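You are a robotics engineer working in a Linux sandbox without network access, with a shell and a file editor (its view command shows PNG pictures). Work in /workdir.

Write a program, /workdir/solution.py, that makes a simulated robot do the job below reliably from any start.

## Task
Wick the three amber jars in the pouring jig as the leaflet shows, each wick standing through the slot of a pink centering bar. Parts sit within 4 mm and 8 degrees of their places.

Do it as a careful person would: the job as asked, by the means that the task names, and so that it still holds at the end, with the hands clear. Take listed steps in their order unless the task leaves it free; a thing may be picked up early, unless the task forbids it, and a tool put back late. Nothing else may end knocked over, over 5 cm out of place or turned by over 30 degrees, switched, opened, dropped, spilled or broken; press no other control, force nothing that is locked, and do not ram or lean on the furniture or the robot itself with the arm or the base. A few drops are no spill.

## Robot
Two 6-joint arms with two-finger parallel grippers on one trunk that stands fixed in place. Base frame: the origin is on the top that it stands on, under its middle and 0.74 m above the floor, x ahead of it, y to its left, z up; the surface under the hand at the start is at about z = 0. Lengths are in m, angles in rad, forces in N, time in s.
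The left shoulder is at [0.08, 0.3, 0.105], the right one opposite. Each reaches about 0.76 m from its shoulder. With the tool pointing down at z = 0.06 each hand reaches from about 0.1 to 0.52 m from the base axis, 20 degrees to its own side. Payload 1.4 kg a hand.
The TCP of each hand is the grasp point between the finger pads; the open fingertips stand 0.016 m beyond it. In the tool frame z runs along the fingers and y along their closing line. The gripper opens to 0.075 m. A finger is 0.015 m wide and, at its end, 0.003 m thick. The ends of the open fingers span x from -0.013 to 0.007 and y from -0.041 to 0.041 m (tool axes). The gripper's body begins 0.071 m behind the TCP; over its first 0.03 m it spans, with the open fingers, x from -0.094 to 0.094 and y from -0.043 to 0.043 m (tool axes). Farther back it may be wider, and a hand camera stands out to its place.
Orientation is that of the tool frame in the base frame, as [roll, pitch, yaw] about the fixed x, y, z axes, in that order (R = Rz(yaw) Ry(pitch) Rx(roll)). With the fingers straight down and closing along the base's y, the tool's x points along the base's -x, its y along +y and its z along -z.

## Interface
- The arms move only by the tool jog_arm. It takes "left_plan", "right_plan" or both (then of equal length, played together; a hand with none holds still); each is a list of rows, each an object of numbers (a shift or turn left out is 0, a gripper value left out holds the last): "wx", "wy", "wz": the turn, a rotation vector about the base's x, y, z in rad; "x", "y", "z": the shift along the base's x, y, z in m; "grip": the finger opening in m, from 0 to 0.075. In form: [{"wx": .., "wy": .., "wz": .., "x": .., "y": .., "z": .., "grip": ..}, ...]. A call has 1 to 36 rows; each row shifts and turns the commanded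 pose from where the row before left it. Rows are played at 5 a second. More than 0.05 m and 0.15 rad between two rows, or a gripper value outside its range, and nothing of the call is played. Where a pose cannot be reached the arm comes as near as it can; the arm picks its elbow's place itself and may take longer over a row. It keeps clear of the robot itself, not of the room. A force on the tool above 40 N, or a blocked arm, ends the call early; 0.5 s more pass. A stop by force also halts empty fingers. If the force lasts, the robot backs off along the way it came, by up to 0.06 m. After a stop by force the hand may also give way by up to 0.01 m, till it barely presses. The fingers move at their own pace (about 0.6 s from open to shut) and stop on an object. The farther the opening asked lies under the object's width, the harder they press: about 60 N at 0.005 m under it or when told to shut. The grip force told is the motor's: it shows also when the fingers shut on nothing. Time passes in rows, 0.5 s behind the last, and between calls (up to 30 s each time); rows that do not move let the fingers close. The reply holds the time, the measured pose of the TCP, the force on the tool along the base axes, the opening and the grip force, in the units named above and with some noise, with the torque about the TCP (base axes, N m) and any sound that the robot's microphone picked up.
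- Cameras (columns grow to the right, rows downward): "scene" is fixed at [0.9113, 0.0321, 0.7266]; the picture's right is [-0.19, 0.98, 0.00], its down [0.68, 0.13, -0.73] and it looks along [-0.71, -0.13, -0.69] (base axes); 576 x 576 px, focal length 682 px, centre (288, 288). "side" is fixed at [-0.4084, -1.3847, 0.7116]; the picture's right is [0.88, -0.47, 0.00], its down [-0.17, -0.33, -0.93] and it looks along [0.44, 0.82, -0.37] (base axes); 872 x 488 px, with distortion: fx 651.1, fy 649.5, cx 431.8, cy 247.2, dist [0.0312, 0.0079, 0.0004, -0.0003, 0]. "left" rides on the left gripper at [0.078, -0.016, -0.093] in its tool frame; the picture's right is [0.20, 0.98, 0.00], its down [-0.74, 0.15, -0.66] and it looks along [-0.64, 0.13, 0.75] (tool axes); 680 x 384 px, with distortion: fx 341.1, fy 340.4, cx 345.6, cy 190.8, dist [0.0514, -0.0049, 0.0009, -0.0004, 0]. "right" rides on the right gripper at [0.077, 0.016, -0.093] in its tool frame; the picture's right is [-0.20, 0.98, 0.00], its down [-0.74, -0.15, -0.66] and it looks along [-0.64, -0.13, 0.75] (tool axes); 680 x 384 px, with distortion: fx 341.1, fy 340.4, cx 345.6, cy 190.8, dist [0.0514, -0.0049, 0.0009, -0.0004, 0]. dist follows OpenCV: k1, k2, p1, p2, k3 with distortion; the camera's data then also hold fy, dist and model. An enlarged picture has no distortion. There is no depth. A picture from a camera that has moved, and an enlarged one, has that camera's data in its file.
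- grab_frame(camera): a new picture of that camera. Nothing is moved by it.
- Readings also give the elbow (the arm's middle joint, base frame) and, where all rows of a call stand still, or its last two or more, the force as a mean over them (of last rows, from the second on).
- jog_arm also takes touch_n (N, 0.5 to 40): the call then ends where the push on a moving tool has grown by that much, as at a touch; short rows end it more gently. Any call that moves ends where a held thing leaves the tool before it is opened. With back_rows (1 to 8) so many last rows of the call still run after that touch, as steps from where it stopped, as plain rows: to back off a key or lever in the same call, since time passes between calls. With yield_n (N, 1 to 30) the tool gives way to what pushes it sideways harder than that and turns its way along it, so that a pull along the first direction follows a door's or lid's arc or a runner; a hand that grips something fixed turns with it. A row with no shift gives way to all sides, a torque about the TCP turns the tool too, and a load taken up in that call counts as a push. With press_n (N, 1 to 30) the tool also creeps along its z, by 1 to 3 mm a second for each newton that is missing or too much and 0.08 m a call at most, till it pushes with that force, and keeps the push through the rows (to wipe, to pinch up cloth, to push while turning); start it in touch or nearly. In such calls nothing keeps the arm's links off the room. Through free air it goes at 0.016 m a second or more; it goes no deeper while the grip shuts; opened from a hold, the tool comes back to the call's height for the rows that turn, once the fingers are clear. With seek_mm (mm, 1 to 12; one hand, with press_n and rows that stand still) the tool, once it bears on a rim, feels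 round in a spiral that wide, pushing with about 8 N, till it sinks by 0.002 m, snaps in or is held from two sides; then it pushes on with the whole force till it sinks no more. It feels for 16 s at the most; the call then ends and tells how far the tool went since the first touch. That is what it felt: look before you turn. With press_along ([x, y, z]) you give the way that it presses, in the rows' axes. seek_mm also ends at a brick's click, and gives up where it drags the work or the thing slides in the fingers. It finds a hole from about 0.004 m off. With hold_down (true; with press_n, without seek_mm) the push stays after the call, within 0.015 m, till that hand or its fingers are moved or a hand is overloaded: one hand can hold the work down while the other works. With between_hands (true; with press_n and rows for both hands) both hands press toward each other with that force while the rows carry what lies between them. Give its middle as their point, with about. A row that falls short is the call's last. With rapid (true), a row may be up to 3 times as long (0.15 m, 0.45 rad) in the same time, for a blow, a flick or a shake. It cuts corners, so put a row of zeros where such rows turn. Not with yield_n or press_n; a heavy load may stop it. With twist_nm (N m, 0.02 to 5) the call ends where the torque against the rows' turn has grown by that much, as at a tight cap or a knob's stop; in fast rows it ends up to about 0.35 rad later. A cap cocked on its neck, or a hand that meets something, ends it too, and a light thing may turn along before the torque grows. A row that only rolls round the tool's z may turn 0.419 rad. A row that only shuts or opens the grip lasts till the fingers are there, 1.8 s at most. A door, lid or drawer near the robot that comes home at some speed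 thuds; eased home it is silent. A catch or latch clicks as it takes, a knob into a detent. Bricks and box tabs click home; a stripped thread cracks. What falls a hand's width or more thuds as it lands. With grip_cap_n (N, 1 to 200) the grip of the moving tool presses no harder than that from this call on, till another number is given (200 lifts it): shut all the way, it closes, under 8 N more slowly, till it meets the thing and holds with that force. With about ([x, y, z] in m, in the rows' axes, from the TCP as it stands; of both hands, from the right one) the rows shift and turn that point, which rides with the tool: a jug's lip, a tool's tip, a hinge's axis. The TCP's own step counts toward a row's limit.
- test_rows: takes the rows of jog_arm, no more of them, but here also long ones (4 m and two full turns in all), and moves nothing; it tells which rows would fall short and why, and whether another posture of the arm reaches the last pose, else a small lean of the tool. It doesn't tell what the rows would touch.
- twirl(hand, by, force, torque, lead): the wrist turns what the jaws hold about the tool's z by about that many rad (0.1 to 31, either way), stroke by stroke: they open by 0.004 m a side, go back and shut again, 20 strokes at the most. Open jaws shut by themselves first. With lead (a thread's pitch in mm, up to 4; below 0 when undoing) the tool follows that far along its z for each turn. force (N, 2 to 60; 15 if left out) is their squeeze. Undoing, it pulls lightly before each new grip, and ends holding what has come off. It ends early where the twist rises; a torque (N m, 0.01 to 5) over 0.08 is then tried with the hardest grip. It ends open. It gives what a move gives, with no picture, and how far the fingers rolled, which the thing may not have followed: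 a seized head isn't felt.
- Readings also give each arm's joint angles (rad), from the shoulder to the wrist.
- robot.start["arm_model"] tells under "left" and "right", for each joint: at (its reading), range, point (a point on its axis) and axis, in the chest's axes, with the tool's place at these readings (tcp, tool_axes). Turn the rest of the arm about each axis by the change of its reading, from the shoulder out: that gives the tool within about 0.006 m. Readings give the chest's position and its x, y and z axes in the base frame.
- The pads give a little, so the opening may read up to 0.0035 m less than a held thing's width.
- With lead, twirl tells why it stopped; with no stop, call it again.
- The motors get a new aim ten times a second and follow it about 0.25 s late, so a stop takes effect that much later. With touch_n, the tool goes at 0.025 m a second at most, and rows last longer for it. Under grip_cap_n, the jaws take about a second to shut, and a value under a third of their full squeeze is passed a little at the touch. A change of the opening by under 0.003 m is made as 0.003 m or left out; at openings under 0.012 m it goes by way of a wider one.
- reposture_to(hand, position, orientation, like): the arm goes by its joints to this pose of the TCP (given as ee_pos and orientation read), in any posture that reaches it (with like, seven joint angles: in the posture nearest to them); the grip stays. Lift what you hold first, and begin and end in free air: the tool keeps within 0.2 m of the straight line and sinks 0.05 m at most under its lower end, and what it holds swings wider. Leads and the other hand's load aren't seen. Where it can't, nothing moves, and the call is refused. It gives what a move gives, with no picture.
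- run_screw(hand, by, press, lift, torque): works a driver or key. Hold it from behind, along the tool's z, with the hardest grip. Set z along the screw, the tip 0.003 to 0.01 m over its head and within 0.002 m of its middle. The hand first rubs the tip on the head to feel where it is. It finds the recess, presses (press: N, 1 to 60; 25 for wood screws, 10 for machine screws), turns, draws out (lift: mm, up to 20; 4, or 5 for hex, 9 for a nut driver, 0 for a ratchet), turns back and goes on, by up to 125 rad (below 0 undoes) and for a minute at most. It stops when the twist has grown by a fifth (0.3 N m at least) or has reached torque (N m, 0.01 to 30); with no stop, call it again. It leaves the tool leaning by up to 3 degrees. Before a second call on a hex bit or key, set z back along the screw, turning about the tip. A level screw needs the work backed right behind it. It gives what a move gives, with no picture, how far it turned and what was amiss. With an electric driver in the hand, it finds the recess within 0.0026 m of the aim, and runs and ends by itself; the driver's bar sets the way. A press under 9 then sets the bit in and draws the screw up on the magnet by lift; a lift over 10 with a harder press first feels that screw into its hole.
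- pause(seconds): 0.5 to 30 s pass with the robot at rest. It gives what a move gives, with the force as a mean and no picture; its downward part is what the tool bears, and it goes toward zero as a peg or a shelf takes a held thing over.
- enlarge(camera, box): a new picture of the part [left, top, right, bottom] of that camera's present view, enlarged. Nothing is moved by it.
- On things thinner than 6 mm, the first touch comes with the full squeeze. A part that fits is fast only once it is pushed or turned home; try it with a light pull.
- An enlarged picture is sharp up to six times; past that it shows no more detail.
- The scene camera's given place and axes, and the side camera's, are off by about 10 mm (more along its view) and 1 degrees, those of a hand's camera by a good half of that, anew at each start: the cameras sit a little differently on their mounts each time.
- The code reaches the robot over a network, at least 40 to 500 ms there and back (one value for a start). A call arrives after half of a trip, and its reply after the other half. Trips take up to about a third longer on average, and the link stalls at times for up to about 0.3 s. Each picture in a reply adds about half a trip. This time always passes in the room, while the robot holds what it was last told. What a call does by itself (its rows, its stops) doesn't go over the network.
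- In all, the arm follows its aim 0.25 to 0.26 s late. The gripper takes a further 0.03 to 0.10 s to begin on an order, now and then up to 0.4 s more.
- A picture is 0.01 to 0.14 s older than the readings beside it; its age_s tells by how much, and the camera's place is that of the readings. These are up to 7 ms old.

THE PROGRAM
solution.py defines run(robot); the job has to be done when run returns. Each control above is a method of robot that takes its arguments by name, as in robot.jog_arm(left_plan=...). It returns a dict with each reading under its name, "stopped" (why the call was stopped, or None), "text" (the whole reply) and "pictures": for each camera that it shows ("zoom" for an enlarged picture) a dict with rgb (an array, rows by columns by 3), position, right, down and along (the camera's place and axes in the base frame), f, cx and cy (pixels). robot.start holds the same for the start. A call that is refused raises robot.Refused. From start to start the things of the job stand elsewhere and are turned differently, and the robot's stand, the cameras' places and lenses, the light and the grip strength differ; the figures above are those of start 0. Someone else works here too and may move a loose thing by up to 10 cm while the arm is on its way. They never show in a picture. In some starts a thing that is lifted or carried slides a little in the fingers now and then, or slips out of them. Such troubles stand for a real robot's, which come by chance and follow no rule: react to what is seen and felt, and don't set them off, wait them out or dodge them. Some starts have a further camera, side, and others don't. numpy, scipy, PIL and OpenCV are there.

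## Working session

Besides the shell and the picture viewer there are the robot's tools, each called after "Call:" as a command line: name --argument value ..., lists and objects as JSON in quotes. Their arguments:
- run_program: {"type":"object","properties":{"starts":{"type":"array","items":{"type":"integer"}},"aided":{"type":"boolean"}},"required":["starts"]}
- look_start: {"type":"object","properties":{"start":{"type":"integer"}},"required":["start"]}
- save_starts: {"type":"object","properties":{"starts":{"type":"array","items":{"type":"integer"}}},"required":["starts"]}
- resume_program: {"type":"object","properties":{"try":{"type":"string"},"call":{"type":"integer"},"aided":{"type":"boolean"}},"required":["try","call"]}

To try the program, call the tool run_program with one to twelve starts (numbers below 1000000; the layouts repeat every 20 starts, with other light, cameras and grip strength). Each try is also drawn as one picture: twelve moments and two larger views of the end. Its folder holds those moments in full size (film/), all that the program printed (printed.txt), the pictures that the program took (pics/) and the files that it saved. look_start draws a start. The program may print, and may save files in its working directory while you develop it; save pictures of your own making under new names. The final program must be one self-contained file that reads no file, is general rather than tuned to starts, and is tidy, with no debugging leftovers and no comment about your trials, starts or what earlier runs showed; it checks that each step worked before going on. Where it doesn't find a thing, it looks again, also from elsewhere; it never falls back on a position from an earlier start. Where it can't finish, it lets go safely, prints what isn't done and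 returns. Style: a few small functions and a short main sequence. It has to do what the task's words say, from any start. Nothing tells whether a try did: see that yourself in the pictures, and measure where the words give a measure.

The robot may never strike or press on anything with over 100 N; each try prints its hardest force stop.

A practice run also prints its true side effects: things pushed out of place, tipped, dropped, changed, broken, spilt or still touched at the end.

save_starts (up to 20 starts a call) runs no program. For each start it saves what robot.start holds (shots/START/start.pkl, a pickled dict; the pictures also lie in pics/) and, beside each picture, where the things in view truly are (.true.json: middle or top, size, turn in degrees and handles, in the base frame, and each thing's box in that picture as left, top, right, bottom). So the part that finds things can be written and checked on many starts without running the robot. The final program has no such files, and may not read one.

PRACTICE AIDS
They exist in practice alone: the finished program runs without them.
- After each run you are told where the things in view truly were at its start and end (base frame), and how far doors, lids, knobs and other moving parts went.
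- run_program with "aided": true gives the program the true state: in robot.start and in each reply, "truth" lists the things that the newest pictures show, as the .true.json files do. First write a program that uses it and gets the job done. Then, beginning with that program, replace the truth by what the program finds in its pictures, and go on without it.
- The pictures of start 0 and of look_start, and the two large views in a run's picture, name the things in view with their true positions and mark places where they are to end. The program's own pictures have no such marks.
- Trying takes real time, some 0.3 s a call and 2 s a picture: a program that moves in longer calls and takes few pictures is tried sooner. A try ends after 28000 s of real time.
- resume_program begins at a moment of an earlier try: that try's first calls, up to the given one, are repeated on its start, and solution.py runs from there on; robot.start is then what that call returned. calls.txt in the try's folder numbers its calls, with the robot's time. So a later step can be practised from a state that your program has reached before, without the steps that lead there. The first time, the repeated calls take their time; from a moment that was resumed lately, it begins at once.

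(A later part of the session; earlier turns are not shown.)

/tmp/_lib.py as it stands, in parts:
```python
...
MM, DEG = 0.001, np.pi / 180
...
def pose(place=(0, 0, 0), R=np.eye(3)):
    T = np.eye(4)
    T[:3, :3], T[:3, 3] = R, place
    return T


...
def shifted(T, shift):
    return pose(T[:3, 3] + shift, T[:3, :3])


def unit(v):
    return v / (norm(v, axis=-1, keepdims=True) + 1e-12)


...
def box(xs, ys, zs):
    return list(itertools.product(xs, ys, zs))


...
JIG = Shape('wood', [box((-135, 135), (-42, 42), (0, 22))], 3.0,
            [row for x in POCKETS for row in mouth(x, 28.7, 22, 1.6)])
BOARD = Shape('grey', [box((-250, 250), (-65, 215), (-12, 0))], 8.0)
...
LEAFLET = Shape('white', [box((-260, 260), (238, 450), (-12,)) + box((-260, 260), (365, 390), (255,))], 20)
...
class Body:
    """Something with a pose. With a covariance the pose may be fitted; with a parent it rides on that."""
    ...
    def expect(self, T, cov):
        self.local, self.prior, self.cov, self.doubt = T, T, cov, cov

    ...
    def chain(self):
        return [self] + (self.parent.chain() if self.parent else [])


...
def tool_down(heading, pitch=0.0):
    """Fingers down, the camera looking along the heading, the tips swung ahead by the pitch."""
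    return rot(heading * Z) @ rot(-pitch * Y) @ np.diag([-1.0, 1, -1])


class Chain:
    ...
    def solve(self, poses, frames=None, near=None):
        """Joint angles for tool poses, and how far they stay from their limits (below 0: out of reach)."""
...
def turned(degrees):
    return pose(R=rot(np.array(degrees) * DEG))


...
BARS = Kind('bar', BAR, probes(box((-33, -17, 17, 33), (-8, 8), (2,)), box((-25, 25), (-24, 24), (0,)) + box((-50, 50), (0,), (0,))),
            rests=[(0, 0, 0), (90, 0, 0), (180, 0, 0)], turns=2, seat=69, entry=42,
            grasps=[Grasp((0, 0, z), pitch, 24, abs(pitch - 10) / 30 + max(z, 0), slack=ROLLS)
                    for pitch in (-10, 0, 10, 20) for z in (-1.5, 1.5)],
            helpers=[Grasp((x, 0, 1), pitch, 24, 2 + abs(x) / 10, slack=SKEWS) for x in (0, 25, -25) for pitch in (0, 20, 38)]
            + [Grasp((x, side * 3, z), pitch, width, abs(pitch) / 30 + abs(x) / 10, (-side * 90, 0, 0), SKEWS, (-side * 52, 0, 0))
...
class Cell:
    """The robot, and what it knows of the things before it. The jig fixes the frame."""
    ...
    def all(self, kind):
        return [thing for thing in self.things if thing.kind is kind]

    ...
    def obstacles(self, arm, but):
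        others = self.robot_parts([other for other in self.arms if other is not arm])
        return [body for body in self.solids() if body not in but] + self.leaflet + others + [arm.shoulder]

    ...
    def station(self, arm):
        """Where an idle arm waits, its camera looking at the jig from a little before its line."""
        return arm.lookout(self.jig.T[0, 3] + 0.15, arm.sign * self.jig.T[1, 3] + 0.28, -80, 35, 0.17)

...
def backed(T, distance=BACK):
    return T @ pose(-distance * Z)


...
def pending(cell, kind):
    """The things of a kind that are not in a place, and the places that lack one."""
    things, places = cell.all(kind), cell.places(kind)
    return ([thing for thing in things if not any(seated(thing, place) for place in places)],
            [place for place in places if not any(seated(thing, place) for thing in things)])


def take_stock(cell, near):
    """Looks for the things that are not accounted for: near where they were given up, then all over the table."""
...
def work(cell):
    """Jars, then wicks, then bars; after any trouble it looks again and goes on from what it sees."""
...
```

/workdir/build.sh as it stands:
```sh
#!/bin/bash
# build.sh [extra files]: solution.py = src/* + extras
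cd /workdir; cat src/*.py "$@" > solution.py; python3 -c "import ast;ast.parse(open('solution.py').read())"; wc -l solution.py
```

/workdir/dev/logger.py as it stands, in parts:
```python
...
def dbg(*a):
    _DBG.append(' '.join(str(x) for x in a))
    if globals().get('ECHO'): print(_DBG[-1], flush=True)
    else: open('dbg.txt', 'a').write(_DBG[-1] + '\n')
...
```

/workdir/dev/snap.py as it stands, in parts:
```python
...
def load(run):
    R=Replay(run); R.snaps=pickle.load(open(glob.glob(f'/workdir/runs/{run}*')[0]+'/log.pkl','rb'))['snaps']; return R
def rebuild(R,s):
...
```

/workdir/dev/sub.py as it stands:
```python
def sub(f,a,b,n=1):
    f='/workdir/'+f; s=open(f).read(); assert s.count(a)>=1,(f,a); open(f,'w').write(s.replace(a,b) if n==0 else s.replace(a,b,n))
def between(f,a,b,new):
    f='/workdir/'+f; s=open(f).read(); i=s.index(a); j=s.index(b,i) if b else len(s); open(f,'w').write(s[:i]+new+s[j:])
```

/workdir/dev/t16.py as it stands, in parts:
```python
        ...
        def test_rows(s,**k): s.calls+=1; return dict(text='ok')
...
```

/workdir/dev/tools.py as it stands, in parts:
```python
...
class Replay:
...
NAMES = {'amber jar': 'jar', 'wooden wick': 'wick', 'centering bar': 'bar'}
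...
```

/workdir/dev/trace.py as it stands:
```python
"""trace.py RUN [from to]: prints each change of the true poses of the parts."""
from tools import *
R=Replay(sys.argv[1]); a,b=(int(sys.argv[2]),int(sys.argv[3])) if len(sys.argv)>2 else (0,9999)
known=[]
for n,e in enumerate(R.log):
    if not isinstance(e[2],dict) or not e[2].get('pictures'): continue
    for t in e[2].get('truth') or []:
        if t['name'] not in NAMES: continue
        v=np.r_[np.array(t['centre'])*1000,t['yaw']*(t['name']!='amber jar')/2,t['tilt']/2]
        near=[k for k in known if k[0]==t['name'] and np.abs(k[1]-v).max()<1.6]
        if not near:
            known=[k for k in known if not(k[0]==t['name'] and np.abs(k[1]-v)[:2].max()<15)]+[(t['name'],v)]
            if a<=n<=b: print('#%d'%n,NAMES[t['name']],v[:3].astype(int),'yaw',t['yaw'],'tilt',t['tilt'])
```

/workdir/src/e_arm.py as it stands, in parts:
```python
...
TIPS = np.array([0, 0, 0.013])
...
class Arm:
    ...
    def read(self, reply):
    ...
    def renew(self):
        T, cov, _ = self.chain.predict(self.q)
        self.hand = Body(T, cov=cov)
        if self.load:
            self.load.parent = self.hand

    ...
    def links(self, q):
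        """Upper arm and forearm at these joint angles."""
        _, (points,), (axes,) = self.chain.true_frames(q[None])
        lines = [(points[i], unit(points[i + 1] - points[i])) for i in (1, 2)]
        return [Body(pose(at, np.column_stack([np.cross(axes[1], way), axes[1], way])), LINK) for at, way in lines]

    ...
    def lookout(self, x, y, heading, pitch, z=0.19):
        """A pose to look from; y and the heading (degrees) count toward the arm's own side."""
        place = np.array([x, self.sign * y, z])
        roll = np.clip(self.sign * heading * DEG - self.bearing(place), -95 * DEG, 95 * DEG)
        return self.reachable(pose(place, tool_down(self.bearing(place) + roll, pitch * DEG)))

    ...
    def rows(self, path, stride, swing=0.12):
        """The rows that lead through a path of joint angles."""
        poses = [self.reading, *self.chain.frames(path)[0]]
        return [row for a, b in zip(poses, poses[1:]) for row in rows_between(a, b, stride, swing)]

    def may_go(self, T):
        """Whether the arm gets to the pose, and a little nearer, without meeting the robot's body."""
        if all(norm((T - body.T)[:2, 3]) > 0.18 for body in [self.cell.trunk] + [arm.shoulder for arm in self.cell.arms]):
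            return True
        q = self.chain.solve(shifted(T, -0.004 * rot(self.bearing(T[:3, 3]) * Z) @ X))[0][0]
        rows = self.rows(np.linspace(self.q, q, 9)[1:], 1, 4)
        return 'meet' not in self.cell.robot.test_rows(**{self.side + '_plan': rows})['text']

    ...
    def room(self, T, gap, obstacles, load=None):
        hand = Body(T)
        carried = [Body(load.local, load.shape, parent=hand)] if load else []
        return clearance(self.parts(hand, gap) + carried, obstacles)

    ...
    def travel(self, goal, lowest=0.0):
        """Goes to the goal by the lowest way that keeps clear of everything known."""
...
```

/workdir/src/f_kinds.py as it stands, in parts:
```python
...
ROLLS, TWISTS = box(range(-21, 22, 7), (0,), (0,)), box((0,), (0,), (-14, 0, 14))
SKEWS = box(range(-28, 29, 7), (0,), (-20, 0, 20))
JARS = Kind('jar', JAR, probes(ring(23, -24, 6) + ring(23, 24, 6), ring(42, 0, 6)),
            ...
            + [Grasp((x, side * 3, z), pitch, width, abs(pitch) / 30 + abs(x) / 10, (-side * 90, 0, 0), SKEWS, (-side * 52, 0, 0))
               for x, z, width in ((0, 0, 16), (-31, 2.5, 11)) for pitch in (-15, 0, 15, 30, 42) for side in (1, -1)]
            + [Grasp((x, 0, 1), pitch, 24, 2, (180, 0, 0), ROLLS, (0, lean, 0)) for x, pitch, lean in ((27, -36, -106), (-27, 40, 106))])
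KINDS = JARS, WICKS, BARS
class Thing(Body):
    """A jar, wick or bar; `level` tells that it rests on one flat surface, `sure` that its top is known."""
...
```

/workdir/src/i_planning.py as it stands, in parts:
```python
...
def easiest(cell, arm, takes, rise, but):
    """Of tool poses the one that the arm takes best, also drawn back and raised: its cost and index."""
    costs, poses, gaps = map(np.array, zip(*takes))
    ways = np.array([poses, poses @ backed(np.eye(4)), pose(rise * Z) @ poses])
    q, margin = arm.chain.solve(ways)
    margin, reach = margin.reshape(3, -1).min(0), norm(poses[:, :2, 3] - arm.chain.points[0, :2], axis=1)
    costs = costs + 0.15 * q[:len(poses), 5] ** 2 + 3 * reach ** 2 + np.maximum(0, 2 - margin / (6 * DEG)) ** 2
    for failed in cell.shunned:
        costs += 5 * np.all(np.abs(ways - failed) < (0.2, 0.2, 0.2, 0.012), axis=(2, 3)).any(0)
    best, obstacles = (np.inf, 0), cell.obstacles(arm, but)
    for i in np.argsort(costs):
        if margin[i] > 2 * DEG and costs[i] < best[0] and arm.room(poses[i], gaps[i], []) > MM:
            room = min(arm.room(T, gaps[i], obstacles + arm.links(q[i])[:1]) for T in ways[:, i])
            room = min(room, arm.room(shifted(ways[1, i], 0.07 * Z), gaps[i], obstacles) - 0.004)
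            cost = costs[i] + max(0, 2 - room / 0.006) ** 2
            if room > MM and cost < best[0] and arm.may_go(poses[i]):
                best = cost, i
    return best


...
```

```bash
cd /workdir/dev; export OMP_NUM_THREADS=1; python3 - <<'E'
from tools import *
R=Replay('018_start65')
for n in list(range(481,487))+list(range(543,548)):
    e=R.log[n]; r=e[2]
    print(n,e[0],{k:round(v*1000,1) for k,v in e[1]['left_plan'][0].items() if k in 'xyz'} ,len(e[1]['left_plan']),np.array(r['left_ee_pos'])*1000,r['left_contact_force'],r['stopped'],r['text'][:0])
print(R.log[485][2]['text'][:700])
E
sed -n '/#515/,$p' ../runs/018_start67/dbg.txt | grep -v "fix " | head -24 | cut -c1-150; python3 trace.py 018_start67 495 640; python3 snap.py 018_start65 479 >/dev/null; cp ../view/a.png /tmp/a1.png;  python3 snap.py 018_start67 505 > /dev/null; python3 -c "
import cv2,numpy as np
a,b=cv2.imread('/tmp/a1.png'),cv2.imread('/workdir/view/a.png'); w=max(a.shape[1],b.shape[1]); p=lambda i:np.pad(i,((0,0),(0,w-i.shape[1]),(0,0))); cv2.imwrite('/workdir/view/a.png',np.vstack([p(a),p(b)]))"
```

```text
481 jog_arm {'x': -0.2, 'y': -3.2, 'z': -7.0} 1 [ 177.9 -210.3   71.3] [-0.1, 2.7, -0.3] None 
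482 jog_arm {'x': -0.8, 'y': -3.0, 'z': -7.4} 1 [ 176.7 -213.8   63.9] [-0.5, 1.5, 0.7] None 
483 jog_arm {'x': 0.3, 'y': -2.6, 'z': -6.9} 1 [ 176.5 -216.    56.4] [-0.4, 1.8, -0.1] None 
484 jog_arm {'x': 0.3, 'y': -3.6, 'z': -6.4} 1 [ 176.5 -216.    56.4] [0.5, 1.5, 0.5] None 
485 jog_arm {'x': 0.1, 'y': -3.4, 'z': -6.7} 2 [ 176.5 -216.1   56.4] [-0.1, 2.7, -0.1] None 
486 jog_arm {'x': -0.2, 'y': 2.3, 'z': 5.6} 2 [ 176.3 -213.2   64.6] [0.3, -1.0, 0.0] None 
543 jog_arm {'x': 0.1, 'y': -3.1, 'z': -7.2} 1 [ 175.9 -210.7   72.5] [-0.9, 0.0, 0.7] None 
544 jog_arm {'x': 0.1, 'y': -1.5, 'z': -3.9} 2 [ 175.2 -214.4   63.4] [-0.2, 0.8, 0.3] None 
545 jog_arm {'x': 0.9, 'y': -2.4, 'z': -5.8} 1 [ 175.6 -214.3   62.5] [-0.3, 2.0, -0.3] None 
546 jog_arm {'x': 0.3, 'y': -2.8, 'z': -6.1} 2 [ 175.6 -214.3   62.5] [-0.6, 0.7, 0.4] None 
547 jog_arm {'x': -0.2, 'y': 2.4, 'z': 5.5} 2 [ 175.7 -211.4   70.2] [0.6, -0.8, -1.6] None 
t: 614.0
left_ee_pos: [0.1765, -0.2161, 0.0564]
left_orientation: [2.784, 0.276, 0.674]
left_contact_force: [-0.1, 2.7, -0.1]
left_torque: [0.0, 0.03, -0.01]
left_finger_gap: 0.0464
left_finger_force: 0.1
left_joint angles: [1.401, 0.719, 0.0, 1.166, 0.812, 1.517, -1.002]
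left_elbow: [0.092, 0.1091, 0.3038]
left hand out of reach, approached as far as the arm can: row 1 (row 1: the arm would meet the other arm; short by 0.007 m and 0.0 rad)
right_ee_pos: [0.4327, -0.251, 0.167]
right_orientation: [-3.11, 0.574, -1.717]
right_contact_force: [0.0, 0.1, -0.4]
right_torque: [-0.02, -0.01, -0.04]
right_finger_gap: 0.0749
right_finger_force: 0.1
right_joint angles: [-0.009, 0.319, 0.0, 1.3, 1.396,
#515   grip 29.0 -> 28.8 [0.0 0.2 -0.1|-0.0 0.0 -0.1]
TROUBLE the fingers did not get a bar
#521   grip 75.0 -> 75.0 [-0.6 -0.6 0.2|-0.2 0.0 -0.4]
#525 FIND bar 2 -> 3 err(0.3 0.0 -0.3 y-0 t89/90 z12)
#525 PLAN right bar [199. -25.  12.] -> [ 394. -164.   26.] relay g20 cost 4.2
#526   grip 34.0 -> 33.6 [0.4 0.1 0.8|-0.0 0.1 0.2]
#529   look hand [0.1 -0.0 0.2|-0.0 0.0 -0.0] | bar 0.81 err(0.2 -0.1 0.1 y-0 t90/90 z12) d[0.1 0.4 0.1|-0.5 -0.0 -0.1]
#532 #533   settle [-0.2 -0.6 0.0|-0.0 0.0 -0.1]
#533   look hand [0.1 -0.5 -0.1|-0.0 0.0 0.0] | bar 0.80 err(0.2 -0.1 0.1 y-0 t90/90 z12) d[0.0 -0.0 0.0|-0.5 0.1 -0.1]
#536 #541   advance short -0.0 [0.3 -0.8 0.1|0.2 0.1 0.0]
#542   grip 0.0 -> 15.3 [0.5 -0.4 0.1|-0.1 0.0 0.2]
#545   look hand [-0.3 0.9 0.0|0.1 -0.0 -0.0] | bar 0.90 err(0.2 0.1 0.7 y-0 t39/39 z40) held[-1.0 0.2 0.1|0.5 -0.2 -0.2]
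#548 #553   settle [0.0 -0.3 0.2|-0.0 0.0 -0.2]
#553   look hand [-0.0 0.2 0.8|0.0 0.1 -0.0] | bar 0.91 err(0.1 0.0 0.9 y-0 t38/37 z33) held[-1.1 0.3 0.4|0.5 -0.2 -0.2]
#556 #559   advance short -0.0 [0.5 0.0 0.0|-0.0 -0.1 0.1]
#560   grip 27.0 -> 27.3 [0.5 -0.2 1.1|0.0 0.3 0.2]
#562   look hand [-0.3 0.5 0.2|-0.0 0.0 0.1] | bar 0.86 err(0.3 -0.3 0.1 y0 t0/0 z20) d[-0.2 -6.3 0.1|-0.1 -0.1 1.0]
#567   grip 75.0 -> 75.0 [-0.3 -0.9 -1.0|0.3 0.3 -0.6]
#568 PLAN right bar [ 394. -171.   20.] -> [292. 124.  81.]  g6 cost 3.4
#569   grip 42.0 -> 42.0 [-0.0 -0.1 0.0|-0.0 0.0 -0.0]
#572   look hand [-0.5 -0.8 -0.1|-0.0 0.0 0.0] | bar 0.84 err(0.4 -0.1 0.1 y0 t0/0 z20) d[0.0 0.1 -0.1|-0.5 -0.1 0.1]
#575 #578   settle [-0.3 0.5 0.1|0.2 0.1 0.1]
#578   look hand [-0.2 -0.0 0.1|-0.1 0.0 0.0] | bar 0.83 err(0.4 -0.2 0.1 y0 t0/0 z20) d[0.0 -0.0 0.0|-0.4 -0.1 -0.0]
#581 #587   advance short -1.4 [1.5 -0.4 1.4|0.1 0.0 0.1]
#517 bar [188 -32  12] yaw -94.0 tilt 90
#544 bar [ 386 -171   40] yaw -179.0 tilt 39
#553 bar [ 385 -169   33] yaw -179.0 tilt 37
#562 bar [ 384 -176   20] yaw -179.0 tilt 0
#590 bar [283 119 139] yaw -90.0 tilt 0
#597 bar [279 117 133] yaw -90.0 tilt 0
#605 bar [282 115 132] yaw -90.0 tilt 1
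#613 bar [281 117 133] yaw -90.0 tilt 0
#640 wick [280 118  69] yaw -90.0 tilt 2
#640 bar [280 117  81] yaw -90.0 tilt 0
```

View /workdir/view/a.png

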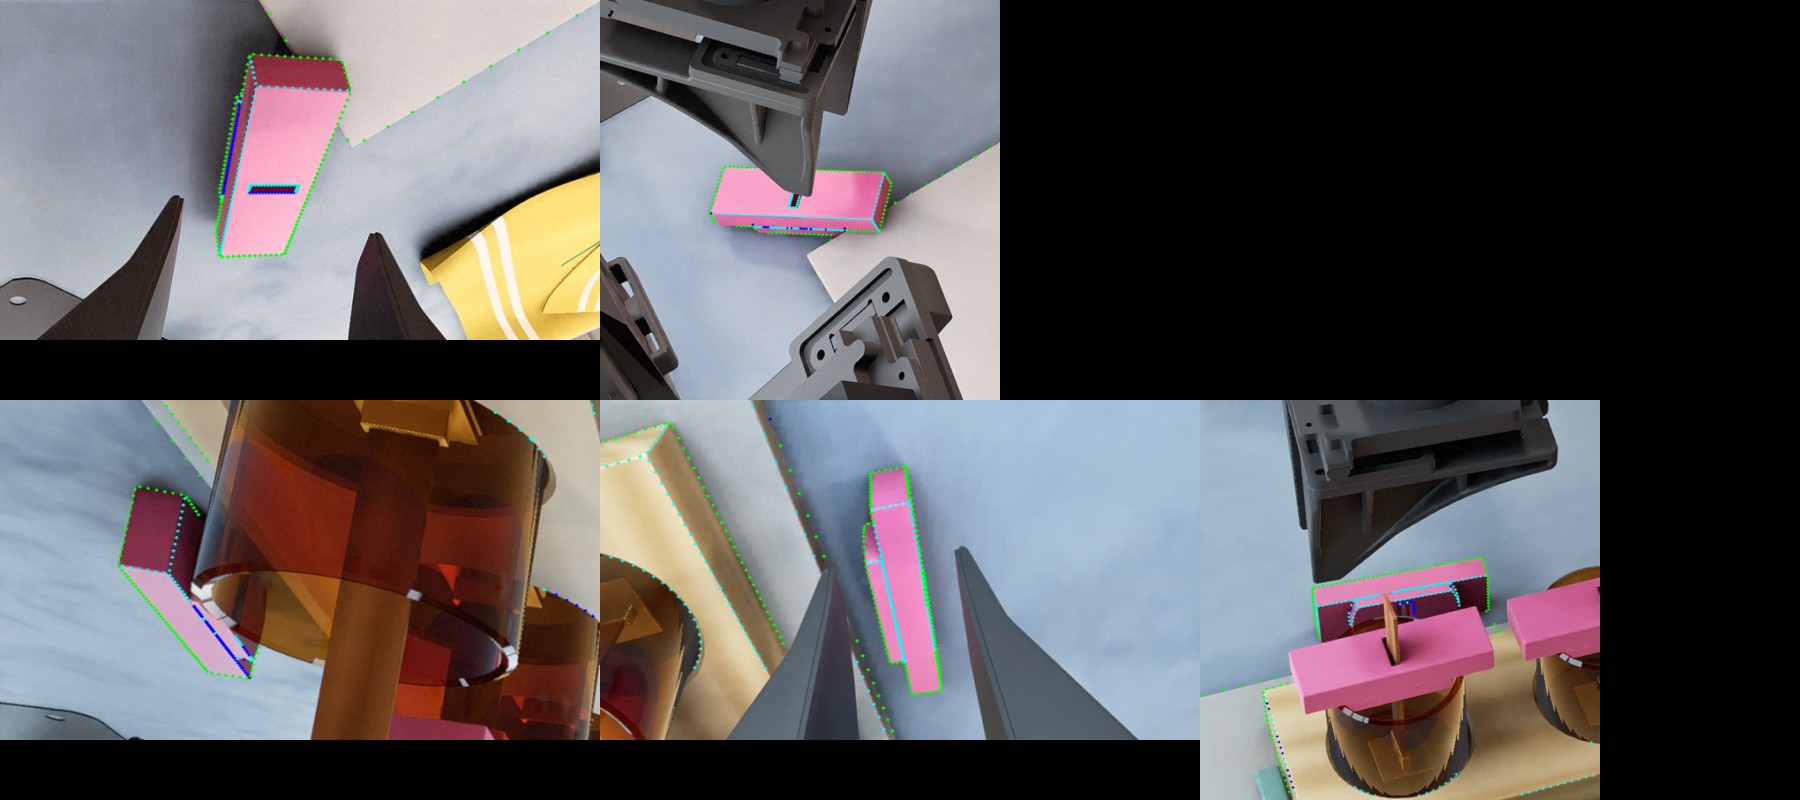

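```bash
cd /workdir/dev; export OMP_NUM_THREADS=1; python3 - <<'E'
from sub import *
between('src/e_arm.py',"        if all(norm((T - body.T)[:2, 3]) > 0.18","        rows = self.rows(np.linspace",'''        way = min(((body.T - T)[:3, 3] * (X + Y) for body in [self.cell.trunk] + [arm.shoulder for arm in self.cell.arms]), key=norm)
        if norm(way) > 0.2:
            return True
        q = self.chain.solve(shifted(T, 0.004 * unit(way)))[0][0]
''')
from snap import *
R=load('018_start68'); s=R.snaps[-1]; c,_,_=rebuild(R,s)
th=pending(c,BARS)[0][0]; print(th.T,c.jig.T[:3,3])
pickle.dump(s,open('/workdir/dev/s68.pkl','wb'))
E
cat > exp7.py <<'E'

import pickle
def run(robot):
    s=pickle.load(open('/workdir/dev/s68.pkl','rb')); c=Cell(robot)
    c.jig=Body(s['jig'],JIG); c.board,c.leaflet=Body(c.jig.T,BOARD),[Body(c.jig.T,LEAFLET)]; c.fixed+=[c.jig,c.board]
    for a,d in zip(c.arms,s['arms']): a.chain.errors=d['errors'].copy(); a.chain.errors[24:]=0; a.mount=d['mount']; a.renew()
    B=min((d['local'] for d in s['things'] if d['kind']==2),key=lambda T:T[2,3]); side=1 if B[2,1]<0 else -1
    out=[]
    def scan(arm,tag):
        C=[]
        for x,pitch,skew,tw,turn in itertools.product((0,-25,25),(-50,-30,-15,0,15,30,42,55,68),(-42,-28,-14,0,14,28,42),(-20,0,20),(0,180)):
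            for side in (1,-1):
                F=B@turned((0,0,turn))@pose(np.array((x,side*3,0))*MM)@turned((-side*90,0,0))
                if F[2,2]>0.5: C.append(((x,pitch,skew,tw,turn),F@turned((skew,0,tw))@pose(R=tool_down(0,pitch*DEG))@pose(-TIPS)))
        q,m=arm.chain.solve([T for _,T in C]); m2=arm.chain.solve([backed(T) for _,T in C])[1]; ob=c.obstacles(arm,[])
        for (k,T),qq,a,b in zip(C,q,m,m2):
            if min(a,b)<0: continue
            gap=(25+0.3*np.hypot(k[2],k[3]))*MM; table=arm.room(T,gap,[])
            if table<-0.004: continue
            text=robot.test_rows(**{arm.side+'_plan':arm.rows(np.linspace(arm.q,qq,9)[1:],1,4)})['text']
            out.append((tag,k,T,min(a,b),table,arm.room(T,gap,ob),arm.room(T,gap,arm.links(qq)[:1]),text))
    for a in c.arms: a.travel(c.station(a),0.17)
    L,Rr=c.arms
    scan(Rr,'R'); scan(L,'L')
    Rr.travel(Rr.lookout(0.1,0.6,90,10,0.2),0.2); scan(L,'Laway')
    pickle.dump(out,open('t.pkl','wb')); print(len(out))
E
cd ..; ./build.sh dev/exp7.py
```

```text
[[-0.09  0.01 -1.    0.15]
 [-1.    0.01  0.09 -0.32]
 [ 0.01  1.    0.01  0.01]
 [ 0.    0.    0.    1.  ]] [ 0.24 -0.13  0.01]
1541 solution.py
```

Call:
run_program --starts '[68]' --aided true

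```text
start 68: the program ran to its end; ended at 112 s after 564 calls; force stops 0; side effects: none; picture: runs/019_start68/film.png
truly, at the start (base frame, m): amber jar middle [0.295, 0.144, 0.039], turned 82.0 degrees; wooden wick middle [0.345, -0.085, 0.058], turned -82.0 degrees; centering bar middle [0.29, -0.367, 0.02], turned -50.0 degrees; amber jar middle [0.384, 0.023, 0.042], turned -34.0 degrees; wooden wick middle [0.345, -0.145, 0.058], turned -100.0 degrees; centering bar middle [0.137, -0.312, 0.012], turned 85.0 degrees; amber jar middle [0.417, -0.215, 0.042], turned -26.0 degrees; wooden wick middle [0.345, -0.205, 0.058], turned -87.0 degrees; centering bar middle [0.373, -0.359, 0.02], turned 52.0 degrees; wicking board middle [0.305, -0.12, 0.01], turned -90.0 degrees; pouring jig middle [0.23, -0.12, 0.023], turned -90.0 degrees; leaflet middle [0.584, -0.081, 0.133], turned -90.0 degrees; yellow tea towel middle [0.313, -0.542, 0.008], its own corners [[0.161, -0.497, 0.001], [0.163, -0.628, 0.001], [0.208, -0.587, 0.006], [0.374, -0.434, 0.001]], 35% lying open
truly, at the end (base frame, m): amber jar middle [0.295, 0.144, 0.039], turned 82.0 degrees; wooden wick middle [0.345, -0.085, 0.058], turned -82.0 degrees; centering bar middle [0.29, -0.367, 0.02], turned -50.0 degrees; amber jar middle [0.384, 0.023, 0.042], turned -34.0 degrees; wooden wick middle [0.345, -0.145, 0.058], turned -100.0 degrees; centering bar middle [0.137, -0.312, 0.012], turned 85.0 degrees; amber jar middle [0.417, -0.215, 0.042], turned -26.0 degrees; wooden wick middle [0.345, -0.205, 0.058], turned -87.0 degrees; centering bar middle [0.373, -0.359, 0.02], turned 52.0 degrees; yellow tea towel middle [0.313, -0.542, 0.008], its own corners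 [[0.161, -0.497, 0.001], [0.163, -0.628, 0.001], [0.208, -0.587, 0.006], [0.374, -0.434, 0.001]], 35% lying open; leaflet middle [0.584, -0.081, 0.133], turned -90.0 degrees; wicking board middle [0.305, -0.12, 0.01], turned -90.0 degrees; pouring jig middle [0.23, -0.12, 0.023], turned -90.0 degrees
561
```

```bash
cd /workdir/dev; python3 - <<'E'
import pickle,re,collections,numpy as np
o=pickle.load(open('../runs/019_start68/t.pkl','rb'))
print(o[0][-1][:300])
def short(t):
    m=re.findall(r'short by ([\d.]+) m',t); w=re.findall(r'the arm would meet ([a-z\' ]+)',t)
    return (float(m[-1])*1000 if m else 0),(w[-1] if w else ('other' if m else 'ok'))
print(collections.Counter((e[0],short(e[-1])[1]) for e in o))
for tag in ('R','L','Laway'):
    L=sorted([e for e in o if e[0]==tag],key=lambda e:(short(e[-1])[0],-min(e[4],0.003),abs(e[1][2])+abs(e[1][3])))
    for e in L[:14]: print(tag,e[1],'m%.0f table %.1f room %.1f link %.1f'%(np.degrees(e[3]),e[4]*1e3,e[5]*1e3,e[6]*1e3),short(e[-1]),e[2][:3,2].round(2))
E
```

```text
right hand would fall short: row 6, 7, 8 (row 6: the arm would meet the robot's body; short by 0.007 m and 0.07 rad; no clear posture reaches the last pose from here)
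Counter({('R', "the robot's body"): 361, ('L', 'the other arm'): 60, ('Laway', 'the other arm'): 54, ('R', 'ok'): 46, ('Laway', 'ok'): 12, ('Laway', "the robot's body"): 11, ('L', 'ok'): 10, ('L', "the robot's body"): 7})
R (25, -30, 28, 0, 180) m5 table 4.0 room -10.4 link 4.0 (0, 'ok') [-0.46 -0.47 -0.76]
R (25, -30, 14, -20, 180) m8 table 8.2 room -10.9 link -2.9 (0, 'ok') [-0.42 -0.4  -0.81]
R (25, -15, 28, -20, 180) m6 table 4.4 room -6.3 link 4.4 (0, 'ok') [-0.55 -0.12 -0.83]
R (25, 0, -28, 20, 0) m7 table 6.0 room 2.5 link 6.0 (0, 'ok') [-0.47 -0.05 -0.88]
R (-25, -30, 28, -20, 180) m6 table 2.9 room -15.3 link 2.9 (0, 'ok') [-0.6  -0.35 -0.72]
R (0, -30, 28, -20, 180) m5 table 2.7 room -12.1 link 2.7 (0, 'ok') [-0.6  -0.35 -0.72]
R (25, -30, 28, -20, 180) m4 table 2.6 room -10.6 link 2.6 (0, 'ok') [-0.6  -0.35 -0.72]
R (-25, 0, 42, 0, 180) m1 table 1.4 room 1.3 link 1.4 (0, 'ok') [-0.67  0.06 -0.74]
R (25, 0, -42, 0, 0) m1 table 1.4 room 1.3 link 1.4 (0, 'ok') [-0.67  0.06 -0.74]
R (0, 0, 42, 0, 180) m1 table 1.2 room -0.7 link 1.2 (0, 'ok') [-0.67  0.06 -0.74]
R (0, 0, -42, 0, 0) m1 table 1.2 room -0.7 link 1.2 (0, 'ok') [-0.67  0.06 -0.74]
R (25, 0, 42, 0, 180) m1 table 1.0 room -6.2 link 1.0 (0, 'ok') [-0.67  0.06 -0.74]
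R (-25, 0, -42, 0, 0) m1 table 1.0 room -2.2 link 1.0 (0, 'ok') [-0.67  0.06 -0.74]
R (25, -15, -42, -20, 0) m1 table 1.0 room 1.0 link 1.0 (0, 'ok') [-0.52  0.4  -0.75]
L (-25, 42, -28, 0, 0) m49 table 2.4 room -3.6 link 2.4 (0, 'ok') [-0.41 -0.64 -0.65]
L (0, 42, -42, 20, 0) m53 table -1.6 room -3.2 link -1.6 (0, 'ok') [-0.35 -0.7  -0.63]
L (-25, 42, -42, 20, 0) m52 table -1.8 room -6.1 link -1.8 (0, 'ok') [-0.35 -0.7  -0.63]
L (0, 42, -42, 0, 0) m26 table -2.0 room -4.5 link -2.0 (0, 'ok') [-0.56 -0.63 -0.54]
L (-25, 42, -42, 0, 0) m37 table -2.2 room -10.6 link -2.2 (0, 'ok') [-0.56 -0.63 -0.54]
L (25, 55, -42, 0, 0) m41 table -2.5 room -8.6 link -2.5 (0, 'ok') [-0.46 -0.78 -0.42]
L (-25, 55, -42, 20, 0) m59 table -2.7 room -6.0 link -2.7 (0, 'ok') [-0.2  -0.83 -0.52]
L (0, 55, -42, 0, 0) m40 table -2.7 room -10.4 link -2.7 (0, 'ok') [-0.46 -0.78 -0.42]
L (-25, 55, -42, 0, 0) m39 table -2.9 room -10.6 link -2.9 (0, 'ok') [-0.46 -0.78 -0.42]
L (-25, 55, -28, 0, 0) m50 table -3.1 room -8.8 link -3.1 (0, 'ok') [-0.35 -0.79 -0.5 ]
L (0, 42, 28, -20, 0) m69 table 2.9 room -35.0 link 2.9 (4.0, 'the other arm') [ 0.05 -0.7  -0.71]
L (-25, 55, -28, 20, 0) m71 table 1.6 room 1.6 link 1.6 (4.0, 'the other arm') [-0.07 -0.82 -0.57]
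L (0, 55, -28, 0, 0) m51 table -3.0 room -8.6 link -3.0 (4.0, "the robot's body") [-0.35 -0.79 -0.5 ]
L (-25, 30, 28, 0, 0) m51 table 3.6 room -38.2 link 3.6 (5.0, 'the other arm') [ 0.35 -0.54 -0.76]
Laway (-25, 42, -14, -20, 0) m39 table 6.5 room -9.3 link 6.5 (0, 'ok') [-0.46 -0.56 -0.69]
Laway (-25, 42, -28, 20, 0) m64 table 2.5 room 2.5 link 2.5 (0, 'ok') [-0.19 -0.68 -0.71]
Laway (-25, 42, -28, 0, 0) m49 table 2.4 room -3.6 link 2.4 (0, 'ok') [-0.41 -0.64 -0.65]
Laway (-25, 55, -28, 20, 0) m71 table 1.6 room 1.6 link 1.6 (0, 'ok') [-0.07 -0.82 -0.57]
Laway (-25, 42, -42, 20, 0) m52 table -1.8 room -6.1 link -1.8 (0, 'ok') [-0.35 -0.7  -0.63]
Laway (0, 42, -42, 0, 0) m26 table -2.0 room -4.5 link -2.0 (0, 'ok') [-0.56 -0.63 -0.54]
Laway (-25, 42, -42, 0, 0) m37 table -2.2 room -10.6 link -2.2 (0, 'ok') [-0.56 -0.63 -0.54]
Laway (25, 55, -42, 0, 0) m41 table -2.5 room -8.6 link -2.5 (0, 'ok') [-0.46 -0.78 -0.42]
Laway (-25, 55, -42, 20, 0) m59 table -2.7 room -6.0 link -2.7 (0, 'ok') [-0.2  -0.83 -0.52]
Laway (0, 55, -42, 0, 0) m40 table -2.7 room -10.4 link -2.7 (0, 'ok') [-0.46 -0.78 -0.42]
Laway (-25, 55, -42, 0, 0) m39 table -2.9 room -10.6 link -2.9 (0, 'ok') [-0.46 -0.78 -0.42]
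Laway (-25, 55, -28, 0, 0) m50 table -3.1 room -8.8 link -3.1 (0, 'ok') [-0.35 -0.79 -0.5 ]
Laway (-25, 30, -28, 20, 0) m24 table 3.5 room 2.6 link 3.5 (4.0, 'the other arm') [-0.29 -0.52 -0.8 ]
Laway (0, 55, -28, 0, 0) m51 table -3.0 room -8.6 link -3.0 (4.0, "the robot's body") [-0.35 -0.79 -0.5 ]
```

```bash
cd /workdir/dev; export OMP_NUM_THREADS=1; python3 - <<'E'
from sub import *
sub('src/f_kinds.py',"""               for x, z, width in ((0, 0, 16), (-31, 2.5, 11)) for pitch in (-15, 0, 15, 30, 42) for side in (1, -1)]""",
"""               for x, z, width, pitches in ((0, 0, 16, (-15, 0, 15, 30, 42)), (-22, 0, 16, (-15, 0, 15, 30, 42)),
                                            (21, 0, 16, (-10, 0, 10)), (32, 2.5, 11, (-10, 0, 10)))
               for pitch in pitches for side in (1, -1)]""")
sub('src/f_kinds.py',"SKEWS = box(range(-28, 29, 7), (0,), (-20, 0, 20))","SKEWS = box(range(-35, 36, 7), (0,), (-20, 0, 20))")
between('src/e_arm.py',"    def may_go(","        way = min(",'''    def may_go(self, T, nearer):
        """Whether the arm gets to the pose, and by so much nearer, without meeting the robot itself."""
''')
sub('src/e_arm.py',"0.004 * unit(way)","nearer * unit(way)")
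sub('src/i_planning.py',"""            if room > MM and cost < best[0] and arm.may_go(poses[i]):
                best = cost, i
""","""            if room > MM and cost < best[0] and arm.may_go(poses[i], 0):
                best = min(best, (cost + 6 * (not arm.may_go(poses[i], 0.004)), i))
""")
E
cat > resume.py <<'E'

# ---- dev only: goes on from the last snapshot of an earlier try before a call
def _resume(robot, folder, call):
    L = pickle.load(open(folder + '/log.pkl', 'rb')); s = [s for s in L['snaps'] if s['n'] <= call][-1]
    now = robot.start; robot.start = L['start']; c = Cell(robot); c.surveys = 1
    c.jig = Body(s['jig'], JIG); c.board, c.leaflet = Body(c.jig.T, BOARD), [Body(c.jig.T, LEAFLET)]; c.fixed += [c.jig, c.board]
    c.scene.expect(*s['scene']); c.cameras += [None] * s.get('scene_ok', True); c._jig = s['truejig']
    for a, d in zip(c.arms, s['arms']):
        a.q, a.mount = d['q'], d['mount']; a.chain.errors, a.chain.cov = d['errors'], d['cov']; a.read(now)
    for d in s['things']:
        if not d['held']: c.things.append(Thing(KINDS[d['kind']], d['local'], d['level'])); c.things[-1].sure = True
    return c
def _run(robot):
    c = _resume(robot, *RESUME)
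    if len(c.things) < 9: take_stock(c, False)
    work(c)
    print([len(pending(c, k)[1]) for k in KINDS])
E
echo "RESUME=('/workdir/runs/018_start68',477)" > /tmp/r.py; cd ..; ./build.sh dev/logger.py dev/recorder.py dev/resume.py /tmp/r.py; sed -n 465,480p runs/018_start68/calls.txt | paste -s; grep -B4 -m1 "TROUBLE" runs/018_start68/dbg.txt
```

```text
1661 solution.py
465 589.2 s jog_arm	466 590.1 s jog_arm	467 591.0 s jog_arm	468 591.9 s jog_arm	469 594.1 s jog_arm	470 595.2 s jog_arm	471 596.5 s jog_arm	472 596.7 s enlarge	473 596.9 s enlarge	474 597.1 s enlarge	475 602.6 s jog_arm	476 604.0 s jog_arm	477 604.1 s grab_frame	478 606.1 s test_rows	479 606.3 s test_rows	480 607.2 s test_rows
#469   grip 35.0 -> 35.5 [0.1 -0.0 -0.2|0.1 -0.0 -0.0]
#471   look hand [-0.3 0.2 0.1|0.1 -0.2 -0.0] | bar 0.80 err(0.2 0.2 0.1 y-0 t1/0 z81) d[0.0 -0.4 0.0|0.6 -0.0 -0.1]
#476   grip 75.0 -> 75.0 [0.3 0.0 0.3|0.2 -0.1 0.1]
#477   fix True [0.1 0.4 -0.0|-0.0 0.0 -0.1]
TROUBLE no bar can be taken where it lies
```

Call:
resume_program --try "018_start68" --call 477 --aided true

```text
start 68: the program ran to its end; ended at 772 s after 257 calls; force stops 0; side effects: none; picture: runs/020_start68/film.png
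truly, at the start (base frame, m): amber jar middle [0.295, 0.144, 0.039], turned 82.0 degrees; wooden wick middle [0.345, -0.085, 0.058], turned -82.0 degrees; centering bar middle [0.29, -0.367, 0.02], turned -50.0 degrees; amber jar middle [0.384, 0.023, 0.042], turned -34.0 degrees; wooden wick middle [0.345, -0.145, 0.058], turned -100.0 degrees; centering bar middle [0.137, -0.312, 0.012], turned 85.0 degrees; amber jar middle [0.417, -0.215, 0.042], turned -26.0 degrees; wooden wick middle [0.345, -0.205, 0.058], turned -87.0 degrees; centering bar middle [0.373, -0.359, 0.02], turned 52.0 degrees; wicking board middle [0.305, -0.12, 0.01], turned -90.0 degrees; pouring jig middle [0.23, -0.12, 0.023], turned -90.0 degrees; leaflet middle [0.584, -0.081, 0.133], turned -90.0 degrees; yellow tea towel middle [0.313, -0.542, 0.008], its own corners [[0.161, -0.497, 0.001], [0.163, -0.628, 0.001], [0.208, -0.587, 0.006], [0.374, -0.434, 0.001]], 35% lying open
truly, at the end (base frame, m): amber jar middle [0.231, -0.033, 0.048], turned 50.0 degrees; wooden wick middle [0.23, -0.12, 0.069], turned -90.0 degrees; centering bar middle [0.231, -0.032, 0.081], turned 90.0 degrees; amber jar middle [0.23, -0.121, 0.048], turned -28.0 degrees; wooden wick middle [0.23, -0.208, 0.069], turned -89.0 degrees; centering bar middle [0.23, -0.209, 0.081], turned -90.0 degrees; amber jar middle [0.23, -0.209, 0.048], turned 0.0 degrees; wooden wick middle [0.23, -0.031, 0.069], turned -90.0 degrees; centering bar middle [0.23, -0.121, 0.081], turned 90.0 degrees; yellow tea towel middle [0.313, -0.542, 0.008], its own corners [[0.161, -0.497, 0.001], [0.163, -0.628, 0.001], [0.208, -0.587, 0.006], [0.374, -0.434, 0.001]], 35% lying open; leaflet middle [0.584, -0.081, 0.133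], turned -90.0 degrees; wicking board middle [0.305, -0.12, 0.01], turned -90.0 degrees; pouring jig middle [0.23, -0.12, 0.023], turned -90.0 degrees
Trouble: a bar is not where it was
[0, 0, 0]
cpu 27 s, calls 257, pictures 53
```

```bash
cd /workdir/dev; export OMP_NUM_THREADS=1; grep -v "fix " ../runs/020_start68/dbg.txt | head -32 | cut -c1-160; python3 trace.py 020_start68 | tail -12 | head -8
```

```text
#104 PLAN right bar [ 147. -324.   13.] -> [ 391. -332.   26.] relay g37 cost 23.4
#105   grip 42.7 -> 42.9 [-1.2 -0.7 0.1|-0.1 0.0 -0.2]
#109   look hand [-1.2 1.5 -1.1|-0.3 -0.3 0.1] | bar 0.69 err(-0.2 -0.2 0.7 y-1 t90/90 z12) d[0.4 -0.3 0.1|-0.4 -0.7 -0.8]
#112 #113   settle [-0.7 0.3 0.6|0.4 -0.0 0.2]
#113   look hand [0.1 -0.1 -0.1|-0.0 -0.0 -0.0] | bar 0.69 err(-0.1 0.0 0.6 y-1 t90/90 z12) d[-0.3 -0.1 -0.1|-0.4 -0.0 -0.7]
#116 #121   advance short 0.4 [1.4 0.1 -0.5|0.1 0.1 -0.0]
#122   grip 0.0 -> 15.4 [2.3 -0.9 -2.3|-0.2 0.7 -0.3]
#126   look hand [0.0 0.0 0.0|-0.0 -0.0 -0.0] | bar 0.64 err(0.9 -1.8 -0.4 y0 t35/40 z36) held[-2.1 -0.1 3.6|2.7 -5.1 0.3]
#127 #130   settle [-0.4 -0.0 0.0|0.0 0.2 -0.1]
#130   look hand [-0.5 -0.4 -0.3|0.1 -0.0 0.0] | bar 0.73 err(1.7 -1.6 0.5 y1 t37/43 z35) held[-2.0 -0.1 3.5|3.8 -4.8 0.7]
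#131 #136   advance short 0.3 [0.0 -0.6 0.2|0.3 0.2 -0.1]
#137   grip 27.0 -> 27.0 [0.0 1.0 0.7|-0.2 0.1 0.2]
#139   look hand [-0.0 -0.6 0.0|0.0 -0.0 0.0] | bar 0.83 err(-0.0 -0.4 0.1 y0 t1/0 z20) d[1.0 9.5 0.1|-0.6 0.0 -7.8]
#143   grip 75.0 -> 74.7 [-1.2 -0.1 -1.1|-0.1 -0.2 -0.3]
#160 PLAN right bar [ 385. -325.   20.] -> [ 241. -220.   81.]  g4 cost 2.1
#161   grip 42.0 -> 41.6 [0.1 0.7 1.1|-0.0 -0.2 0.0]
#164   look hand [0.0 0.0 0.0|0.0 0.0 0.0] | bar 0.04 FAR(373 -312 21) d[0.2 1.4 0.7|-0.4 -0.3 0.6]
TROUBLE a bar is not where it was
#171   grip 75.0 -> 74.7 [-0.3 0.2 -0.1|-0.1 -0.1 -0.3]
#175 FIND bar 2 -> 3 err(0.2 0.6 0.1 y-0 t0/0 z20)
#191 PLAN right bar [ 408. -271.   20.] -> [ 241. -220.   81.]  g4 cost 2.2
#192   grip 42.0 -> 41.6 [0.6 -0.0 -0.2|0.1 -0.2 0.2]
#195   look hand [-0.5 -0.4 0.4|0.0 -0.0 -0.0] | bar 0.78 err(0.5 0.1 0.0 y0 t0/0 z20) d[-0.1 -0.5 -0.0|-0.3 0.1 0.2]
#198 #199   settle [-0.5 0.5 0.4|-0.2 -0.3 -0.0]
#199   look hand [0.1 0.1 0.4|-0.0 -0.0 -0.0] | bar 0.78 err(0.6 -0.0 -0.1 y0 t0/0 z20) d[-0.0 -0.2 -0.1|-0.3 0.0 -0.0]
#202 #207   advance short 0.3 [-0.6 -1.0 -0.4|0.2 -0.3 -0.0]
#208   grip 0.0 -> 23.6 [0.1 0.4 0.7|-0.1 0.1 0.1]
#211   look hand [0.3 -0.1 -0.2|-0.1 -0.0 0.0] | bar 0.73 err(0.0 -0.7 -0.1 y-0 t1/1 z138) held[-0.1 0.1 -0.4|-0.3 0.3 -0.1] | jar 0.70 err(-0.1 -0.2 0.5 t1/0 z
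#214 #216   settle [-0.1 0.2 -0.1|-0.1 -0.3 -0.0]
#216   look hand [-0.1 0.3 -0.0|-0.0 -0.0 -0.1] | bar 0.74 err(0.5 -0.2 0.1 y0 t0/0 z132) held[-0.2 0.1 -0.3|-0.5 0.2 -0.1] | jar 0.70 err(-0.0 -0.3 0.5 t1/0 z4
#219 #225   advance short -0.5 [-0.1 -0.4 0.5|-0.0 -0.0 -0.0]
#225 #230   advance short 0.4 [0.2 0.8 -0.5|-0.3 -0.2 -0.1]
#107 bar [ 137 -312   12] yaw 85.0 tilt 90
#107 jar [ 230 -207   48] yaw -1.0 tilt 0
#107 wick [230 -31  69] yaw -90.0 tilt 0
#107 bar [ 230 -121   81] yaw 90.0 tilt 0
#125 bar [ 384 -320   36] yaw -128.0 tilt 40
#130 bar [ 379 -318   35] yaw -133.0 tilt 43
#139 bar [ 374 -313   20] yaw -140.0 tilt 0
#162 bar [ 397 -260   20] yaw -139.0 tilt 0
```

```bash
cd /workdir/dev; export OMP_NUM_THREADS=1; cat > slips.py <<'E'
"""Real slips in runs: where the hand was, and how the thing came to lie."""
from tools import *
for d in sorted(sum((glob.glob('/workdir/runs/%s*'%a) for a in sys.argv[1:]),[])):
    if not os.path.exists(d+'/log.pkl') or not os.path.exists(d+'/dbg.txt'): continue
    log=pickle.load(open(d+'/log.pkl','rb'))['log']; L=open(d+'/dbg.txt').read().split('\n')
    for i,l in enumerate(L):
        if 'slipped' not in l or any('CHAOS' in x for x in L[i-3:i]): continue
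        kind=l.split()[2]; n=int([x for x in L[i:] if x.startswith('#')][0].split()[0][1:]); n=max(k for k in range(n) if log[k][0]=='jog_arm' and (log[k][2]['stopped'] or k<n-6))
        side=list(log[n][1])[0][:-5]; p=np.array(log[n][2][side+'_ee_pos']); ts={}
        for e in log[n:n+14]:
            for t in e[2].get('truth') or []:
                if NAMES.get(t['name'])==kind: ts[np.linalg.norm(np.array(t['centre'])[:2]-p[:2])]=t
        t=ts[min(ts)] if ts else None
        print(d[-11:],kind,'#%d'%n,len(log[n][1][side+'_plan']),'rows; hand',(p*1000).round(),'->',t and (t['centre'],t['tilt']),(log[n][2]['stopped'] or '')[:40])
E
python3 slips.py 010 011 014 015 016 017 018
```

```text
/010_start6 jar #95 27 rows; hand [400. -24. 152.] -> ([0.401, -0.028, 0.042], 0) stopped in row 6 (right hand): the held 
/011_start0 jar #206 27 rows; hand [402.  33. 140.] -> ([0.404, 0.039, 0.042], 0) stopped in row 5 (right hand): the held 
/011_start2 jar #164 34 rows; hand [474. 133. 184.] -> ([0.479, 0.208, 0.04], 91) stopped in row 7 (left hand): the held t
/011_start6 bar #447 36 rows; hand [ 412. -327.  156.] -> ([0.398, -0.348, 0.011], 7) stopped in row 9 (right hand): the held 
018_start61 jar #55 23 rows; hand [ 472. -117.  144.] -> ([0.47, -0.123, 0.042], 0) stopped in row 5 (right hand): the held 
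018_start61 jar #219 28 rows; hand [446.  43. 175.] -> ([0.4, 0.09, 0.04], 90) stopped in row 6 (right hand): the held 
018_start79 jar #53 26 rows; hand [265. 333. 111.] -> ([0.264, 0.344, 0.039], 28) stopped in row 6 (left hand): the held t
```

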